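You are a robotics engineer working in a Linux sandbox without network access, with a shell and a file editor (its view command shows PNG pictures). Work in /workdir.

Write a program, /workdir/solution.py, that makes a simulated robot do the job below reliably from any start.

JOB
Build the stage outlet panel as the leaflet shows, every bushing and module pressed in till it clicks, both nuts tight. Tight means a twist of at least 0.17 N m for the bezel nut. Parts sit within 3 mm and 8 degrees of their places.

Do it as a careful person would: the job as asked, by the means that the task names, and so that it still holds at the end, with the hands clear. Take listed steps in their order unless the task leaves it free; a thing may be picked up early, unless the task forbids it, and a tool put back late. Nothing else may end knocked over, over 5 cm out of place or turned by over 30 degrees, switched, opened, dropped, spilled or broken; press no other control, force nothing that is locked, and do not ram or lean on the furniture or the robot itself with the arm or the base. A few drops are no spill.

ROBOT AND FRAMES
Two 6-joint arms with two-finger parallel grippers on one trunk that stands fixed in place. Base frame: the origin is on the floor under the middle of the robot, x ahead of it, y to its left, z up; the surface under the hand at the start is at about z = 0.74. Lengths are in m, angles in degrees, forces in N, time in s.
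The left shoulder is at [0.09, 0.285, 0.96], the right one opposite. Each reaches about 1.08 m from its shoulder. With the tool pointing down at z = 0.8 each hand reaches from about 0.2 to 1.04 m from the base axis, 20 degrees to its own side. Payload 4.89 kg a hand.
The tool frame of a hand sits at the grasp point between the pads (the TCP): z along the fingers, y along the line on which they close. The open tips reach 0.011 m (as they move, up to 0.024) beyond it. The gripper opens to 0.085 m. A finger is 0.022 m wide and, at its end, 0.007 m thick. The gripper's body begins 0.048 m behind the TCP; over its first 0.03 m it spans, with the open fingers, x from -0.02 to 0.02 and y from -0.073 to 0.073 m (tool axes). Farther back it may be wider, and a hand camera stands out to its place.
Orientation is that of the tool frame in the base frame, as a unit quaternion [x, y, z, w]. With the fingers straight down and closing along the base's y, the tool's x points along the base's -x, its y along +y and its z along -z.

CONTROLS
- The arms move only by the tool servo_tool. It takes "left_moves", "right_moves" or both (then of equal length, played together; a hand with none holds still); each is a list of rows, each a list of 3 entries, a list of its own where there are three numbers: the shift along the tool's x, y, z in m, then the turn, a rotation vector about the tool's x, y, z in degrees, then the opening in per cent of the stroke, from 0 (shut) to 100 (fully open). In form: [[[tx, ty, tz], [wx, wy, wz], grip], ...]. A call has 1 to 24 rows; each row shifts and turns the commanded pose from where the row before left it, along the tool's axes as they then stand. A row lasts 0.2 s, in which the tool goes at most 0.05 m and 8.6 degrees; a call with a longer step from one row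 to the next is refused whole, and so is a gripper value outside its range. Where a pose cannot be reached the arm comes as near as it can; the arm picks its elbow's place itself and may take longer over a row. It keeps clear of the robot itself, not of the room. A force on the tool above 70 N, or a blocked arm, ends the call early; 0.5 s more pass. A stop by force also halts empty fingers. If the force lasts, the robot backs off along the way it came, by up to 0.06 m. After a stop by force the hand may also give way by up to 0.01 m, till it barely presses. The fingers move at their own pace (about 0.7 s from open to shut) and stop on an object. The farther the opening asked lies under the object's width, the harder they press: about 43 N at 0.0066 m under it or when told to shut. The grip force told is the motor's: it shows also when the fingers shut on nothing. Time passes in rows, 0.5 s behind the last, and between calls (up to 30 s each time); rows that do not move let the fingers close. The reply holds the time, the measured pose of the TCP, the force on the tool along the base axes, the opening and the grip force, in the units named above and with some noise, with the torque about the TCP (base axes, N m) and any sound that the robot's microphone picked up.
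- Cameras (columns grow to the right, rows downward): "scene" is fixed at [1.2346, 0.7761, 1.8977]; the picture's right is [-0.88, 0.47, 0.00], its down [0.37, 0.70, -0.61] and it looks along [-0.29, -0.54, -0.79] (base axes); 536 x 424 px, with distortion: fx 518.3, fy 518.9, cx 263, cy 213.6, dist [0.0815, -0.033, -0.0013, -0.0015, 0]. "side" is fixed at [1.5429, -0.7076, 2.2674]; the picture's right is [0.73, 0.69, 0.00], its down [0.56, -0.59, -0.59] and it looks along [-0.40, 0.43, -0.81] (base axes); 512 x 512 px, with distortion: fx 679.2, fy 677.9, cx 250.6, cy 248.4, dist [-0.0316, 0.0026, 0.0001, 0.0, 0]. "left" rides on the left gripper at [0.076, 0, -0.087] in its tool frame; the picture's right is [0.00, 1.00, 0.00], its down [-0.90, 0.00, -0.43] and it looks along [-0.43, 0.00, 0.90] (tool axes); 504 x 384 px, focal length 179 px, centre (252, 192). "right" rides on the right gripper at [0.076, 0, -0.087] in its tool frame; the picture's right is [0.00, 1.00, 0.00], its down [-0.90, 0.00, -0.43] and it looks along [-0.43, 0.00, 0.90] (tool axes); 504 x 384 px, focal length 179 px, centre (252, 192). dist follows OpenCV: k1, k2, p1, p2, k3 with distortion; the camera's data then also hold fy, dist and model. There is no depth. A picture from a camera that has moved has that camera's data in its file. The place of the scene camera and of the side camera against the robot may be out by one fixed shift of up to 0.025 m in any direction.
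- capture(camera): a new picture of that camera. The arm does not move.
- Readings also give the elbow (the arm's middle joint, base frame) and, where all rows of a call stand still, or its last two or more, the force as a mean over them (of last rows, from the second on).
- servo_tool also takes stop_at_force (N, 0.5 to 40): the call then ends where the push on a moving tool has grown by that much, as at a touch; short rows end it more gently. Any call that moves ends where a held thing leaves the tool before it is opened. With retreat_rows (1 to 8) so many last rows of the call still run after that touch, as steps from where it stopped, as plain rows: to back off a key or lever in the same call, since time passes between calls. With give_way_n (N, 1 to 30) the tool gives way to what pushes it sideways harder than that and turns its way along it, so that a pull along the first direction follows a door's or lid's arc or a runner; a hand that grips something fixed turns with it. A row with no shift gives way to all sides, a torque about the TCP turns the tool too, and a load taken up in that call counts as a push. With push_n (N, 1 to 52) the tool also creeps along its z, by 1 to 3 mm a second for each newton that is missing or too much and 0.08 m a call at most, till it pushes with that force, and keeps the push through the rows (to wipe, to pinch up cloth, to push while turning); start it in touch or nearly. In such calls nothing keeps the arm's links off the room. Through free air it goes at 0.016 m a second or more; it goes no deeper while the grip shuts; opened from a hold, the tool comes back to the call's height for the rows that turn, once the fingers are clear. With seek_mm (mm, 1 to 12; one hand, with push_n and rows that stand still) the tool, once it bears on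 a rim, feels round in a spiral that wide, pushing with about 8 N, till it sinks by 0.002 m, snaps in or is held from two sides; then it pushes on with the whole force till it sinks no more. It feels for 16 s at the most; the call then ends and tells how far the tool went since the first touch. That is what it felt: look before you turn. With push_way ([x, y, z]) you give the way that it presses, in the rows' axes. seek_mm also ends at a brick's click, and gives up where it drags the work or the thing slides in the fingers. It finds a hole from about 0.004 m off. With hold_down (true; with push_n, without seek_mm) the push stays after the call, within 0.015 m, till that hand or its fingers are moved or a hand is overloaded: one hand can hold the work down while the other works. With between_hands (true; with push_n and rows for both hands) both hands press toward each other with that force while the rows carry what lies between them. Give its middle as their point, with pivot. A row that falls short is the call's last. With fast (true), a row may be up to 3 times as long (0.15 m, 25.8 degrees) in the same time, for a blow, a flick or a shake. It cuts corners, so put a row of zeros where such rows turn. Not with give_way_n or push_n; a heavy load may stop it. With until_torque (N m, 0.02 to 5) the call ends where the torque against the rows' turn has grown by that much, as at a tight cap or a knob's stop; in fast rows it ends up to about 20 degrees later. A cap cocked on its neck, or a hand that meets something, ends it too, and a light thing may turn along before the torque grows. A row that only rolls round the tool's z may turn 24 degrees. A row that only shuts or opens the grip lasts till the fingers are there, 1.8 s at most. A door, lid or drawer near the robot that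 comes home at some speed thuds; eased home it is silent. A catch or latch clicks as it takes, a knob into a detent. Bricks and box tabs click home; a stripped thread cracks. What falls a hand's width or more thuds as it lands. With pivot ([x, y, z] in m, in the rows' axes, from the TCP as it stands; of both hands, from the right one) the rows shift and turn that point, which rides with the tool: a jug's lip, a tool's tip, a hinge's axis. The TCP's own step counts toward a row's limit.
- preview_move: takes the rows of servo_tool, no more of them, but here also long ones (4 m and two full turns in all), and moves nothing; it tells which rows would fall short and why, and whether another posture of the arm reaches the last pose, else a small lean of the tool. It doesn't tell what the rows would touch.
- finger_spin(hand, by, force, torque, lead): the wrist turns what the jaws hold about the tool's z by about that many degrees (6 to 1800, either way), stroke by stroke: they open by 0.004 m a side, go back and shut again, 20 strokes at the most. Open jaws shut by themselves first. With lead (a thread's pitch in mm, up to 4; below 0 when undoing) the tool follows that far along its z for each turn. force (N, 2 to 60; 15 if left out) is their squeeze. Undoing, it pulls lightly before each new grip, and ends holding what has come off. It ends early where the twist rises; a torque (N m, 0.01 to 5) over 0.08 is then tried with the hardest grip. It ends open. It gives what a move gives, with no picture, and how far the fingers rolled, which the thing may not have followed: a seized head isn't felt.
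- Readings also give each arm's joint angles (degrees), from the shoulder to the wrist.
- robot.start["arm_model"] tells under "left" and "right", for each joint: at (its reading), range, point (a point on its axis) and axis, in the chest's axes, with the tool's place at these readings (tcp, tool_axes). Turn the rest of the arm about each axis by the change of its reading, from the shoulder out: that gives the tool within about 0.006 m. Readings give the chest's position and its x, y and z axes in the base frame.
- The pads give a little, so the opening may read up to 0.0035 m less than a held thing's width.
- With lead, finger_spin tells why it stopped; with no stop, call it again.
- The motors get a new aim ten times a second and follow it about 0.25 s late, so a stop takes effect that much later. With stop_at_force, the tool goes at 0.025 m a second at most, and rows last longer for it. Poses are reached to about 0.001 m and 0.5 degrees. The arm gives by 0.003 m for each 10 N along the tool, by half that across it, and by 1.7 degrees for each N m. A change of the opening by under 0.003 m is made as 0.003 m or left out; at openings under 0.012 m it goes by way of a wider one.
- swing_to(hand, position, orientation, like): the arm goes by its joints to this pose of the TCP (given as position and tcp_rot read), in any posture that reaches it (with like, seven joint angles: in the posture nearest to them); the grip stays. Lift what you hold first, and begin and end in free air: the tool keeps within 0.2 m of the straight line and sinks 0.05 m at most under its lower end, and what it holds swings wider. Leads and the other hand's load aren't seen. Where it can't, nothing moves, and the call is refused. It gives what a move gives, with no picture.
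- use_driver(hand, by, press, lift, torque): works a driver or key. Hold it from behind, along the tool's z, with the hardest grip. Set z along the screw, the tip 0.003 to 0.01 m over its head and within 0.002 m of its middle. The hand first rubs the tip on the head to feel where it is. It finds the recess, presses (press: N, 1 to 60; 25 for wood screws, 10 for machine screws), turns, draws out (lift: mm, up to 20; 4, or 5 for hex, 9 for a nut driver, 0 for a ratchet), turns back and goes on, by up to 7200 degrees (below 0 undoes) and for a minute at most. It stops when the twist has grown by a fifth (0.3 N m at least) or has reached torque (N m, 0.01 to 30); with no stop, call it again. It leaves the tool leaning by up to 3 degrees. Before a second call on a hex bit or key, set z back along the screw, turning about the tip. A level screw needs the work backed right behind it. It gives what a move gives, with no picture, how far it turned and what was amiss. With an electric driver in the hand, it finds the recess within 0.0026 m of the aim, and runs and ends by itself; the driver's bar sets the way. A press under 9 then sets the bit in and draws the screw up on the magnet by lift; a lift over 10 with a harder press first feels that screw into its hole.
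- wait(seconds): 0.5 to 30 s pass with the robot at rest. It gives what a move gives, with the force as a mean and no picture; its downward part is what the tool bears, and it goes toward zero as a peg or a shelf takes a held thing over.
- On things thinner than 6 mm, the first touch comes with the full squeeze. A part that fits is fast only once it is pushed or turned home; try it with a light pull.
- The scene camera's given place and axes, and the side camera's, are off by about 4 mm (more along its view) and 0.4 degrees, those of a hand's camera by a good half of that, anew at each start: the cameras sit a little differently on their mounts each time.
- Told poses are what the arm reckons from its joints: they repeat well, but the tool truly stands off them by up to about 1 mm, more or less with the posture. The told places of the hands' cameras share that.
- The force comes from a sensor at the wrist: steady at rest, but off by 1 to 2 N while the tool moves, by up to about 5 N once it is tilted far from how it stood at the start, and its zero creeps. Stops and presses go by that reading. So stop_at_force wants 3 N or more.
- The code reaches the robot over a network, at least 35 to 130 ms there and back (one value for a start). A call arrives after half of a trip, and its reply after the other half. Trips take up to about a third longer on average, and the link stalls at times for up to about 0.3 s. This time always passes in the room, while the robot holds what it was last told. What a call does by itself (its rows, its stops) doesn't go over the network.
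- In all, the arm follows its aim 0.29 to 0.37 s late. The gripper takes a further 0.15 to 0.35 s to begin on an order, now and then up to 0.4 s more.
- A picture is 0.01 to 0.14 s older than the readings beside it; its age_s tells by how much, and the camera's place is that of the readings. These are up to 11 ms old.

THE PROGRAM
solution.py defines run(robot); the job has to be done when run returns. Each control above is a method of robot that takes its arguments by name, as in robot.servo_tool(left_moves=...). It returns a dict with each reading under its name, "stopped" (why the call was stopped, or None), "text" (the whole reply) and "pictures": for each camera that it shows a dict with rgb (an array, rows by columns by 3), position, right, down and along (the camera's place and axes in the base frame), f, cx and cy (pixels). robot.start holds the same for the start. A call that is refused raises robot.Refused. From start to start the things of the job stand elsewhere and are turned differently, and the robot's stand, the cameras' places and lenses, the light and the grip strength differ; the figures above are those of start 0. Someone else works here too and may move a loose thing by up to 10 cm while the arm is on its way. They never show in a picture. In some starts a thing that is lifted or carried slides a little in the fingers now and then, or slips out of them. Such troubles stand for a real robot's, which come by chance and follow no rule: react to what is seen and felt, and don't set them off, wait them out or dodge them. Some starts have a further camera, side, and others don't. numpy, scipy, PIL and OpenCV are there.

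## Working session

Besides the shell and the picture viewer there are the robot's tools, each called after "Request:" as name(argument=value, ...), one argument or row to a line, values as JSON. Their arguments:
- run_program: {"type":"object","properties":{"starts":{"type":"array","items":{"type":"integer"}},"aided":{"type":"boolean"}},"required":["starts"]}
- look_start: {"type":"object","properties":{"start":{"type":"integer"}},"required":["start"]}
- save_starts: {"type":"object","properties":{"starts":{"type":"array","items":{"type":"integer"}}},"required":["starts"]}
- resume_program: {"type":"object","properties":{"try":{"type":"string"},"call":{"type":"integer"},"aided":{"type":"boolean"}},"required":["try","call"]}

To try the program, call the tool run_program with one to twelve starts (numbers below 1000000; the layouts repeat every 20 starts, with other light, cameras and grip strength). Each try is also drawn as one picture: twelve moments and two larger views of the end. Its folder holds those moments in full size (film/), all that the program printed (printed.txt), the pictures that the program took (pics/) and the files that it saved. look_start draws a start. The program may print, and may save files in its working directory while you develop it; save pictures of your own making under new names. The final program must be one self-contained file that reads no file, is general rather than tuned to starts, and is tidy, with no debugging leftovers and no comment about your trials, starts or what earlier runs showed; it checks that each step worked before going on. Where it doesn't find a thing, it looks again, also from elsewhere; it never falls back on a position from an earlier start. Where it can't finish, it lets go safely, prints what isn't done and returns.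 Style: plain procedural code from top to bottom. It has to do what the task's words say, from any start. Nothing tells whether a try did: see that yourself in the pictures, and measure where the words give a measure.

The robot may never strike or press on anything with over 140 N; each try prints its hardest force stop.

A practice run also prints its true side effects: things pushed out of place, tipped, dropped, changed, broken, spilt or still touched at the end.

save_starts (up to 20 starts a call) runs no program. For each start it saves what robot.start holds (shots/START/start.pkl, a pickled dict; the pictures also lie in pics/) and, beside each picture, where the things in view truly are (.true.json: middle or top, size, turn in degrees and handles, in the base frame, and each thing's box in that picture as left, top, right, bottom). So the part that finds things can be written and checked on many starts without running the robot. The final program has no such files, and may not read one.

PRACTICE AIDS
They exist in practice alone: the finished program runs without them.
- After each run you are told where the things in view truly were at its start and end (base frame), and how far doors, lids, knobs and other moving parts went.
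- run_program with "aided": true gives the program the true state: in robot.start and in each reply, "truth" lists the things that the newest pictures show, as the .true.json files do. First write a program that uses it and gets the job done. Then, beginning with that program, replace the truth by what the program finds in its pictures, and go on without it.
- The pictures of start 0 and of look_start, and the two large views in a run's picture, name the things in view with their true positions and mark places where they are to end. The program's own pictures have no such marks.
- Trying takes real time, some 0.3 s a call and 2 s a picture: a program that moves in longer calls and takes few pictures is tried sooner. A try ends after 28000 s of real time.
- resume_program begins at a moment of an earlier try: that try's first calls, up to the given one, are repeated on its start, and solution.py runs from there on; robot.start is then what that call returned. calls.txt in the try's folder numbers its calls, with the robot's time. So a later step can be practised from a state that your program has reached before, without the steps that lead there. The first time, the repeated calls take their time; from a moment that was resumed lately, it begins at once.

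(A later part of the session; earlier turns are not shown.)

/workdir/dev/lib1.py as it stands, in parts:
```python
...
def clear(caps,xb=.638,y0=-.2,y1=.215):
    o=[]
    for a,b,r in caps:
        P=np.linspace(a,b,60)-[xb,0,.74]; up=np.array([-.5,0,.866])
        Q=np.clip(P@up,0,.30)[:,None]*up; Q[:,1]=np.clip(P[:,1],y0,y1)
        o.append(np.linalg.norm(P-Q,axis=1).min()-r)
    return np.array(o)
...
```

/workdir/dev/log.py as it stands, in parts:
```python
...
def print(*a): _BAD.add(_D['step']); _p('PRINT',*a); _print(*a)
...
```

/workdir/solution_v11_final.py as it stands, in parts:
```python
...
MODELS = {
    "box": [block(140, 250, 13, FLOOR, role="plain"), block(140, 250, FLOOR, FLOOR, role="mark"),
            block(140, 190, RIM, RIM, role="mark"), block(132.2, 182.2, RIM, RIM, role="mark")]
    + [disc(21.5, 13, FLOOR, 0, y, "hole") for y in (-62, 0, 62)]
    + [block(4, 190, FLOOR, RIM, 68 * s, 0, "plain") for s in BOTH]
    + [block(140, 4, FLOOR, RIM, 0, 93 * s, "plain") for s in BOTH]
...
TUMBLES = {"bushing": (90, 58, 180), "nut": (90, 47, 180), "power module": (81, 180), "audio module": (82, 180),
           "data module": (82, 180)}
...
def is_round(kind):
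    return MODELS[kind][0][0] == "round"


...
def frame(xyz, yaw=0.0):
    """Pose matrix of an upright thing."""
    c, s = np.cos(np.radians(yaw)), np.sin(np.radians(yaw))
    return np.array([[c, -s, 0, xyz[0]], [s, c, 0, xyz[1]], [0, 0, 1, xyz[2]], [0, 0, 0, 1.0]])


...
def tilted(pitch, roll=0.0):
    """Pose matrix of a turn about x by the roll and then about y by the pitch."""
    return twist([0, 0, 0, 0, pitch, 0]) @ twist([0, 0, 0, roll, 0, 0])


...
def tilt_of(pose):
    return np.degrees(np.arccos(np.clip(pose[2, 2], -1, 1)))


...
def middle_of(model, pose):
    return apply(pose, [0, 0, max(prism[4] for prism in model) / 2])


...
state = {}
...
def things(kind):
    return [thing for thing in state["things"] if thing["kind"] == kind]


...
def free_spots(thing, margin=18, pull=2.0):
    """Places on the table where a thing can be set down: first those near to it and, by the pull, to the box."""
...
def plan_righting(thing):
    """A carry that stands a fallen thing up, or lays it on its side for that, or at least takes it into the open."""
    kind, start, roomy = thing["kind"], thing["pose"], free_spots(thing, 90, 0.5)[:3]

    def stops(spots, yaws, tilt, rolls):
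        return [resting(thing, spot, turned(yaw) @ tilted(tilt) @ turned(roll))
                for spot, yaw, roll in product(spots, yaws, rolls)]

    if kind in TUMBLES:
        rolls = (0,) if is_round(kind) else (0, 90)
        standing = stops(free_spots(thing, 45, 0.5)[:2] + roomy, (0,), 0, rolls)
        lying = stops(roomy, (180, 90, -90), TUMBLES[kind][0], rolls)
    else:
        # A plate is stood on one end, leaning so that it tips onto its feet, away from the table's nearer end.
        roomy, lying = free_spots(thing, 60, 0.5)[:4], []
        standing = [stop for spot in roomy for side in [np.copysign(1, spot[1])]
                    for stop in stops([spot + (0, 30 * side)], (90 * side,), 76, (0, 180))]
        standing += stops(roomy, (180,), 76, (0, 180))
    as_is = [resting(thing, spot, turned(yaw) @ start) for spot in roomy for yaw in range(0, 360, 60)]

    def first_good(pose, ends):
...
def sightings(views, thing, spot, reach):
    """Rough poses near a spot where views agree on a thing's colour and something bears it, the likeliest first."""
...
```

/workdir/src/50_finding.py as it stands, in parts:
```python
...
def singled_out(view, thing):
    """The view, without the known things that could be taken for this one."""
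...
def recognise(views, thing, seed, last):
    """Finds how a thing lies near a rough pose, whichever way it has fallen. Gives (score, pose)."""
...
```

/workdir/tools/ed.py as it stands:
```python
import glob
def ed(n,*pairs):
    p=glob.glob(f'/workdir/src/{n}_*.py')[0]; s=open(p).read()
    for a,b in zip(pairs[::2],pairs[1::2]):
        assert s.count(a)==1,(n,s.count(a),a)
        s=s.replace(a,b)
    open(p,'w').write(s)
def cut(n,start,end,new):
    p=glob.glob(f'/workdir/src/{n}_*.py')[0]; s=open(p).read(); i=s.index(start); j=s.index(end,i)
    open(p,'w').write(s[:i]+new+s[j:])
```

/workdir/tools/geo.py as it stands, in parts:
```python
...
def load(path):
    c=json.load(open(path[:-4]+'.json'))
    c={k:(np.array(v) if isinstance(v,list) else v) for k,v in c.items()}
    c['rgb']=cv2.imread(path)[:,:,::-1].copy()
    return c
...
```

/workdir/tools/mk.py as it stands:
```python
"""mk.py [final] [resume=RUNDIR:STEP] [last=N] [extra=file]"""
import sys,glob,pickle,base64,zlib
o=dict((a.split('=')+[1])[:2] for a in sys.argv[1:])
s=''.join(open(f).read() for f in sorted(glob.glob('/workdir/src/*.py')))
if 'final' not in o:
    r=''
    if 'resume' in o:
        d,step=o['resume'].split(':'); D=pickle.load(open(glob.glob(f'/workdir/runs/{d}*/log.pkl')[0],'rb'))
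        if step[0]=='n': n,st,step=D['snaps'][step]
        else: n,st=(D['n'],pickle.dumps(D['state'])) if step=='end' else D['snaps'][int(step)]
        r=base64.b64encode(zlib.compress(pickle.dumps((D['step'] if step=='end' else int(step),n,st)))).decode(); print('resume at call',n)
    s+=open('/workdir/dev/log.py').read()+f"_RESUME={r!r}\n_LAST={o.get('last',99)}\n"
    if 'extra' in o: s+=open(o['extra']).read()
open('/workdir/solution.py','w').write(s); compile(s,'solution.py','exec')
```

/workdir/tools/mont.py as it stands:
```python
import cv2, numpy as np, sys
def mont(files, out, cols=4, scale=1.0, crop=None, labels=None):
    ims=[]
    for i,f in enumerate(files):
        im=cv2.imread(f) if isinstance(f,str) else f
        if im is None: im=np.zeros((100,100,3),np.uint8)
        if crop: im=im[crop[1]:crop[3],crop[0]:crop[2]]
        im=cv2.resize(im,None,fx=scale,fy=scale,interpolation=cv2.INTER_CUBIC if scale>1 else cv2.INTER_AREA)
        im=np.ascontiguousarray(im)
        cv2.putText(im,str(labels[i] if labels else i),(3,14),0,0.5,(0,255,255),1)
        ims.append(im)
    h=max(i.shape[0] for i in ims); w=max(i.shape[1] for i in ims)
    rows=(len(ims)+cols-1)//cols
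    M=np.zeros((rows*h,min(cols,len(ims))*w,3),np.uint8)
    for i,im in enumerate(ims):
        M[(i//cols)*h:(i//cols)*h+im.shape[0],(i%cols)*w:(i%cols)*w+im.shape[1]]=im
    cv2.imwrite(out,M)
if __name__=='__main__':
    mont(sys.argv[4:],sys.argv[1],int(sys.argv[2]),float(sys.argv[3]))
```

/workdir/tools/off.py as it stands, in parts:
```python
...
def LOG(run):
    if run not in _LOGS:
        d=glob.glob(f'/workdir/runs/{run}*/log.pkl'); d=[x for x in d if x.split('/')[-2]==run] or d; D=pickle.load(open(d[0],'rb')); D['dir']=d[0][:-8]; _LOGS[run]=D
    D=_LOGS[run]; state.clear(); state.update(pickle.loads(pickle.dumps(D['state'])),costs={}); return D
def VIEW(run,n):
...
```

```bash
cd /workdir && cat > /tmp/e.py <<'E'
exec(open('/workdir/tools/ed.py').read())
ed(60,'''    kind, start, roomy = thing["kind"], thing["pose"], free_spots(thing, 90, 0.5)[:3]
''','''    kind, start = thing["kind"], thing["pose"]
''','''        rolls = (0,) if is_round(kind) else (0, 90)
        standing = stops(free_spots(thing, 45, 0.5)[:2] + roomy, (0,), 0, rolls)
        lying = stops(roomy, (180, 90, -90), TUMBLES[kind][0], rolls)
''','''        rolls, near = (0,) if is_round(kind) else (0, 90), free_spots(thing, 45, 0.5)
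        roomy = free_spots(thing, 90, 0.5)[:3] or near[2:8]
        standing = stops(near[:2] + roomy, (0,), 0, rolls)
        lying = stops(roomy + near[:2], (180, 90, -90), TUMBLES[kind][0], rolls)
''')
E
python3 /tmp/e.py
cat > /tmp/c.py <<'E'
exec(open('/workdir/tools/off.py').read())
seen=pickle.load(open('/tmp/lay.pkl','rb'))
for lay in map(int,sys.argv[1:]):
    f,a,b=seen[lay]
    state.clear(); state.update(pickle.loads(a),costs={}); t=things('bushing')[0]; t0=time.time()
    t['pose']=frame((858.7,23.7,774),99.8)@tilted(177.7); out=[]
    for i in range(3):
        state['costs']={}; c=plan_righting(t)
        if c['cost']==np.inf: out.append('inf'); break
        out.append((round(float(c['cost']),1),c['hand'],c['end'][:2,3].round().tolist(),round(tilt_of(c['end'])))); t['pose']=c['end']
        if tilt_of(c['end'])<5: break
    print(lay,out,round(time.time()-t0))
E
(python3 /tmp/c.py 8 1 9 > /tmp/o1 & python3 /tmp/c.py 2 4 10 > /tmp/o2; wait); cat /tmp/o1 /tmp/o2
cat > /tmp/a.py <<'E'
exec(open('/workdir/tools/off.py').read())
vs=[VIEW('046_start42',n) for n in (1182,1184,1186)]; t=[x for x in things('nut') if not x.get('placed')][0]
sv=[singled_out(v,t) for v in vs]; S=sightings(sv,t,t['pose'][:2,3],170); print([s[:3,3].round().tolist() for s in S[:4]])
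vs=[VIEW('046_start42',n) for n in (1240,1242,1302)]; t=[x for x in things('nut') if not x.get('placed')][0]
sv=[singled_out(v,t) for v in vs]; sc,T=recognise(sv,t,S[0],t['pose']); print(sc,middle_of(MODELS['nut'],T),tilt_of(T))
t['pose']=T; state['costs']={}; c=plan_righting(t); print(c['cost'],c.get('hand'),c['end'][:3,3],tilt_of(c['end']))
E
(python3 /tmp/a.py & python3 tools/fails.py 046_start50:7; wait)
```

```text
8 [(7.8, 'left', [694.0, 400.0], 90), (6.0, 'left', [685.0, 400.0], 0)] 4
1 [(7.3, 'left', [694.0, 480.0], 90), (6.0, 'left', [685.0, 480.0], 0)] 5
9 [(8.4, 'left', [694.0, 479.0], 90), (6.0, 'left', [685.0, 479.0], 0)] 5
2 [(8.5, 'left', [694.0, 439.0], 90), (6.0, 'left', [685.0, 439.0], 0)] 5
4 [(7.8, 'left', [724.0, 520.0], 90), (6.0, 'left', [715.0, 520.0], 0)] 5
10 [(7.5, 'left', [694.0, 520.0], 90), (6.0, 'left', [685.0, 520.0], 0)] 5
[[924.0, -280.0, 740.0], [916.0, -284.0, 756.0], [910.0, -290.0, 774.0]]
1.052179762769202 [ 916.79 -281.89  757.25] 90.91325286869933
5.239819930679955 right [ 745.47 -288.12  751.26] 90.0
046_start50:7 [537, 539, 541] seed [920. 220. 739.] 2 true [([0.921, 0.22, 0.751], 91.0, 0)] got [922. 220. 751.] 1 1.12 was 0.75 like 0.68 26s
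```

```bash
cd /workdir && cat > /tmp/r.py <<'E'
exec(open('/workdir/tools/off.py').read())
import random
part=int(sys.argv[1]); cases=[]
for run in ('046_start42','046_start48','046_start50'):
    D=LOG(run); seen=set()
    for r in D['recog']:
        key=(r[1],)+tuple((r[2][:2,3]/8).round())
        if r[0] and key not in seen: seen.add(key); cases.append((run,r))
random.seed(1); random.shuffle(cases); t0=time.time(); n=[0,0]
for run,r in cases[part::2]:
    if time.time()-t0>520: break
    vs=[VIEW(run,k) for k in r[0]]; t=state['things'][r[1]]; sv=[singled_out(v,t) for v in vs]; m=MODELS[t['kind']]
    sc,T=recognise(sv,t,r[2],t['pose']); lim=0.7 if t['kind']=='audio module' else 0.8; n[int(r[4]>lim)]+=1
    if (sc>lim)!=(r[4]>lim) or sc>lim and norm(middle_of(m,T)-middle_of(m,r[3]))>3:
        print(run,r[0],t['kind'],f'was {r[4]:.2f}',middle_of(m,r[3]).round(),f'now {sc:.2f}',middle_of(m,T).round(),round(tilt_of(T)),flush=True)
print('rejected/accepted before',n,'of',len(cases[part::2]))
E
(python3 /tmp/r.py 0 > /tmp/o1 2>&1 & python3 /tmp/r.py 1 > /tmp/o2 2>&1; wait); cat /tmp/o1 /tmp/o2
```

```text
046_start50 [632, 634, 636] audio plate was 0.32 [899. 184. 780.] now 1.12 [921. 220. 751.] 1
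046_start50 [614, 616, 618] audio plate was 0.31 [920. 171. 769.] now 1.11 [922. 220. 751.] 1
046_start50 [620, 622, 624] audio plate was 0.35 [918. 171. 781.] now 1.12 [921. 220. 751.] 1
046_start50 [644, 646, 648] audio plate was 0.42 [915. 205. 781.] now 1.13 [922. 220. 750.] 0
rejected/accepted before [21, 25] of 46
046_start50 [543, 545, 547] audio plate was 0.58 [994. 221. 752.] now 1.16 [922. 220. 751.] 0
046_start50 [537, 539, 541] audio plate was 0.75 [921. 222. 749.] now 1.12 [922. 220. 751.] 1
046_start50 [576, 578, 580] audio plate was 0.34 [914. 194. 782.] now 1.13 [922. 220. 751.] 1
rejected/accepted before [16, 30] of 46
```

```bash
cd /workdir && python3 - <<'E'
import pickle
for r in ('046_start42','046_start48'):
    D=pickle.load(open(f'runs/{r}/log.pkl','rb')); print([k for k in D['snaps'] if isinstance(k,str)][:40])
E
python3 tools/mk.py resume=046_start48:n187 last=3
```

```text
['n59', 'n106', 'n154', 'n180', 'n235', 'n298', 'n348', 'n433', 'n494', 'n537', 'n581', 'n631', 'n684', 'n761', 'n807', 'n857', 'n906', 'n990', 'n1041', 'n1065', 'n1123', 'n1180', 'n1303', 'n1426', 'n1549', 'n1672', 'n1795', 'n1918']
['n59', 'n78', 'n128', 'n187', 'n209', 'n230', 'n251', 'n272', 'n293', 'n313', 'n328', 'n388', 'n442', 'n480', 'n517', 'n534', 'n1411', 'n5838', 'n5888', 'n5925', 'n5949', 'n5993', 'n6047', 'n6117', 'n6197', 'n6239', 'n6292', 'n6340', 'n6389', 'n6442', 'n6508', 'n6555', 'n6624']
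resume at call 187
```

Request:
resume_program(
  try="046_start48",
  call=187,
  aided=true,
)

```text
start 48: the program ran to its end; ended at 580 s after 89 calls; force stops 0; side effects: none; picture: runs/048_start48/film.png
truly, at the start (base frame, m): barrier strip middle [0.935, -0.275, 0.765], turned 90.0 degrees; barrier strip middle [0.895, -0.275, 0.765], turned 90.0 degrees; power faceplate middle [0.882, 0.286, 0.751], turned 112.0 degrees; audio faceplate middle [0.937, 0.419, 0.751], turned 81.0 degrees; data faceplate middle [1.005, 0.109, 0.751], turned 125.0 degrees; panel bezel middle [0.762, -0.329, 0.745], turned 87.0 degrees; cable bushing middle [0.738, -0.139, 0.749], turned 92.0 degrees; cable bushing middle [0.747, -0.051, 0.749], turned 82.0 degrees; cable bushing middle [0.707, 0.043, 0.749], turned 91.0 degrees; power module middle [0.768, 0.139, 0.756], turned 74.0 degrees; power module middle [0.671, 0.131, 0.756], turned 91.0 degrees; audio module middle [0.873, 0.196, 0.756], turned 56.0 degrees; audio module middle [0.676, 0.19, 0.756], turned 78.0 degrees; audio module middle [0.762, 0.254, 0.756], turned 74.0 degrees; audio module middle [0.609, 0.26, 0.756], turned 108.0 degrees; data module middle [0.671, 0.273, 0.756], turned 99.0 degrees
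truly, at the end (base frame, m): barrier strip middle [0.935, -0.275, 0.765], turned 90.0 degrees; barrier strip middle [0.895, -0.275, 0.765], turned 90.0 degrees; power faceplate middle [0.882, 0.286, 0.751], turned 112.0 degrees; audio faceplate middle [0.937, 0.419, 0.751], turned 81.0 degrees; data faceplate middle [1.005, 0.109, 0.751], turned 125.0 degrees; panel bezel middle [0.762, -0.329, 0.745], turned 87.0 degrees; cable bushing middle [0.865, -0.062, 0.757], turned -178.0 degrees; cable bushing middle [0.865, 0.0, 0.757], turned -116.0 degrees; cable bushing middle [0.865, 0.062, 0.757], turned -102.0 degrees; power module middle [0.768, 0.139, 0.756], turned 74.0 degrees; power module middle [0.671, 0.131, 0.756], turned 91.0 degrees; audio module middle [0.873, 0.196, 0.756], turned 56.0 degrees; audio module middle [0.676, 0.19, 0.756], turned 78.0 degrees; audio module middle [0.762, 0.254, 0.756], turned 74.0 degrees; audio module middle [0.609, 0.26, 0.756], turned 108.0 degrees; data module middle [0.671, 0.273, 0.756], turned 99.0 degrees
cut at step 4
```

```bash
cd /workdir && grep "^PLAN\|^PRINT" runs/048_start48/log.txt | sed -E 's/ +/ /g' | cut -c1-110; python3 tools/mk.py resume=046_start42:n1180
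```

```text
PLAN bushing at [901.9 -20.4 773.4] y-99.7 t178.9 cost 9.0 right last False (5.2s) w30 [891.7 -26.2 781.2 30.4
PLAN bushing at [ 715.3 -129.8 754.4] y-153.4 t90.0 cost 7.9 right last False (0.8s) w30 [ 715.3 -102.1 769. -
PLAN bushing at [ 715.3 -120.8 739.4] y-50.0 t0.0 cost 2.6 right last True (0.0s) w30 [ 715.8 -122. 773.7 115.
resume at call 1180
```

Request:
resume_program(
  try="046_start42",
  call=1180,
  aided=true,
)

```text
start 42: the program ran to its end; ended at 3141 s after 128 calls; force stops 0; side effects: none; picture: runs/049_start42/film.png
truly, at the start (base frame, m): barrier strip middle [0.935, -0.275, 0.765], turned 90.0 degrees; barrier strip middle [0.895, -0.275, 0.765], turned 90.0 degrees; power faceplate middle [0.872, 0.295, 0.751], turned 92.0 degrees; audio faceplate middle [0.989, 0.391, 0.751], turned 97.0 degrees; data faceplate middle [0.925, 0.191, 0.751], turned 71.0 degrees; panel bezel middle [0.768, -0.338, 0.745], turned 91.0 degrees; cable bushing middle [0.857, -0.14, 0.749], turned 118.0 degrees; cable bushing middle [0.712, -0.089, 0.749], turned 76.0 degrees; cable bushing middle [0.753, 0.035, 0.749], turned 65.0 degrees; power module middle [0.736, 0.19, 0.756], turned 85.0 degrees; power module middle [0.652, 0.201, 0.756], turned 115.0 degrees; audio module middle [0.799, 0.17, 0.756], turned 117.0 degrees; audio module middle [0.827, 0.373, 0.756], turned 65.0 degrees; audio module middle [0.76, 0.251, 0.756], turned 76.0 degrees; audio module middle [0.663, 0.315, 0.756], turned 105.0 degrees; data module middle [0.816, 0.421, 0.756], turned 85.0 degrees
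truly, at the end (base frame, m): barrier strip middle [0.865, 0.032, 0.775], turned 0.0 degrees; barrier strip middle [0.865, -0.032, 0.776], turned -180.0 degrees; power faceplate middle [0.866, -0.062, 0.801], turned 90.0 degrees; audio faceplate middle [0.866, 0.0, 0.802], turned 90.0 degrees; data faceplate middle [0.865, 0.062, 0.801], turned 90.0 degrees; panel bezel middle [0.864, 0.0, 0.805], turned 90.0 degrees; cable bushing middle [0.865, 0.0, 0.757], turned -75.0 degrees; cable bushing middle [0.865, -0.062, 0.757], turned -164.0 degrees; cable bushing middle [0.865, 0.062, 0.757], turned -27.0 degrees; power module middle [0.902, -0.062, 0.795], turned 90.0 degrees; power module middle [0.83, -0.062, 0.795], turned 90.0 degrees; audio module middle [0.901, -0.015, 0.795], turned 90.0 degrees; audio module middle [0.829, -0.014, 0.795], turned 89.0 degrees; audio module middle [0.83, 0.015, 0.795], turned 89.0 degrees; audio module middle [0.902, 0.014, 0.795], turned 90.0 degrees; data module middle [0.829, 0.062, 0.795], turned 90.0 degrees
Trying again: the nut is not where it was.
```

```bash
cd /workdir && grep "^PLAN\|^PRINT\|^=== step\|^RECOG\|FAILED\|slide_leaflet\|rose to" runs/049_start42/log.txt | sed -E 's/ +/ /g' | cut -c1-170; cat runs/049_start42/printed.txt; python3 tools/mk.py final && cp -r src src_v12 && cp solution.py solution_v12_final.py && awk 'length>120' solution.py | wc -l && diff solution_v11_final.py solution.py; ls runs | tail -3
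```

```text
RECOG nut [1188, 1190, 1192] seed [ 924.5 -279.6 740.2] y0.0 t0.0 -> [ 910.2 -283. 758. ] y-163.1 t97.8 score 1.06 (2.1s)
 #1195 t2672.3 slide_leaflet r [ 571. -125.2 885.2 105.9 19.9 56.6] e[-0.4 -0.2 -0.3] F[ 0.5 -1.5 -3.5] T[0.44, -0.05, 0.16] op 45.1/0.1 
 #1196 t2674.0 slide_leaflet r [ 570.9 -125.2 885.3 106. 19.9 56.7] e[-0.5 -0.2 -0.2] F[ 0.1 -1.3 -3.6] T[0.4, -0.14, 0.2] op 2.7/36.6 
 #1197 t2682.0 slide_leaflet r [ 570.9 -294.3 885.5 106. 19.8 56.2] e[-0.5 -0.3 -0. ] F[-0.2 -0.3 -3.1] T[0.19, -0.13, 0.31] op 3.2/36.0 
 #1198 t2683.7 slide_leaflet r [ 570.9 -294.4 885.4 105.9 19.8 56.7] e[-0.5 -0.4 -0.1] F[ 0.9 -0.8 -3.3] T[0.35, 0.03, 0.18] op 44.8/0.1 
 #1199 t2686.1 slide_leaflet r [ 571.2 -354.6 884.8 105.9 19.8 56.7] e[-0.2 -0.6 -0.7] F[ 0.3 -0.8 -3.3] T[0.34, -0.03, 0.12] op 44.8/0.1 
=== step 19 nut at call 1199 real 35s
PLAN nut at [ 910.2 -283. 758. ] y-163.1 t97.8 cost 5.7 right last False (2.8s) w22.2 [ 916.8 -281.4 781.3 11. 22. 3.4] [ 895.5 -444.5 775.3 90. 0. 30. ]
PRINT Trying again: the nut is not where it was.
RECOG nut [1210, 1212, 1214] seed [ 926.2 -283. 740.2] y0.0 t0.0 -> [ 909.4 -283.4 757.3] y-48.0 t89.5 score 1.01 (1.9s)
PLAN nut at [ 909.4 -283.4 757.3] y-48.0 t89.5 cost 4.8 right last False (3.7s) w15 [ 916.4 -281.6 781.8 101.2 0.6 -0.7] [ 895.5 -440.6 775.7 -90. -0. 0. ]
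PLAN nut at [ 903. -440.6 751.3] y90.0 t90.0 cost 6.4 right last False (0.5s) w22.2 [ 877.4 -440.6 766.3 -0. 45. 0. ] [ 892.9 -455.4 765.7 -100. 7.8 44.3]
PLAN nut at [ 895.5 -440.6 740.2] y-100.0 t0.0 cost 0.9 right last False (7.0s) w22 [ 895.5 -440.6 768.9 -70. 0. 0. ] [745.5 -0.6 768.9 -0.2 0. 0. ]
PLAN nut at [745.5 -0.6 740.2] y-0.2 t0.0 cost 0.4 left last True (0.0s) w22 [745.5 -0.6 768.9 -0.2 0. 0. ] [865.9 109.4 844.5 -0.2 0. 0. ]
=== step 20 screw at call 1291 real 302s
 #1294 t3046.9 SPIN l [865.4 109.5 838.3 -3.6 -0.5 -0.2] e[ 0. 0.5 -2. ] F[ 1.5 -2.3 -2.4] T[0.34, 0.24, 0.03] op 32.4/0.1 fingers rolled: 774.0 strokes: 7 stopped: the t
=== step 21 screw at call 1296 real 360s
 #1300 t3112.8 SPIN r [ 865.4 -109.4 838.3 -120.6 -0.3 -0. ] e[ 0.4 1.1 -1.4] F[ 0.2 -0.1 0.1] T[0.02, 0.07, 0.01] op 33.2/0.1 fingers rolled: 657.0 strokes: 6 stopped: t
=== step 22 screw at call 1302 real 424s
 #1306 t3139.1 SPIN l [864.7 109.5 839.1 -4.5 0. 0. ] e[-0.7 0.5 -0.2] F[ 1.1 -2. -2.6] T[0.34, 0.19, 0.01] op 32.4/0.1 fingers rolled: 0.0 strokes: 2 stopped: the twist 
Trying again: the nut is not where it was.
0
635c635
<         shade = LOOKS[other["kind"]][1] if other["kind"] in LOOKS else "any"
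---
>         shade = LOOKS[other["kind"]][1] if other["kind"] in LOOKS else "wood"
637,638c637
<             if colour == "brass" or other["kind"] != "rack":
<                 free[cv2.dilate(silhouette(view, MODELS[other["kind"]], other["pose"]), np.ones((3, 3))) > 0] = 0
---
>             free[cv2.dilate(silhouette(view, MODELS[other["kind"]], other["pose"]), np.ones((3, 3))) > 0] = 0
785,786c784,787
<             gap = room(apply(pose, skin(model, 4.0)), thing, *things("leaflet"))
<             rests = abs(gap) < 4 and room(apply(raised(pose, 2), core(model)), thing) > -1
---
>             # It has to touch something. It may overlap a loose part a little, which it may have knocked aside.
>             points, skipped = apply(pose, skin(model, 4.0)), [thing] + things("leaflet")
>             rests = (room(points, *skipped) < 4 and room(points, *skipped, *loose()) > -4
>                      and room(apply(raised(pose, 2), core(model)), thing) > -1)
1020c1021
<     kind, start, roomy = thing["kind"], thing["pose"], free_spots(thing, 90, 0.5)[:3]
---
>     kind, start = thing["kind"], thing["pose"]
1027,1029c1028,1031
<         rolls = (0,) if is_round(kind) else (0, 90)
<         standing = stops(free_spots(thing, 45, 0.5)[:2] + roomy, (0,), 0, rolls)
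<         lying = stops(roomy, (180, 90, -90), TUMBLES[kind][0], rolls)
---
>         rolls, near = (0,) if is_round(kind) else (0, 90), free_spots(thing, 45, 0.5)
>         roomy = free_spots(thing, 90, 0.5)[:3] or near[2:8]
>         standing = stops(near[:2] + roomy, (0,), 0, rolls)
>         lying = stops(roomy + near[:2], (180, 90, -90), TUMBLES[kind][0], rolls)
047_start90
048_start48
049_start42
```

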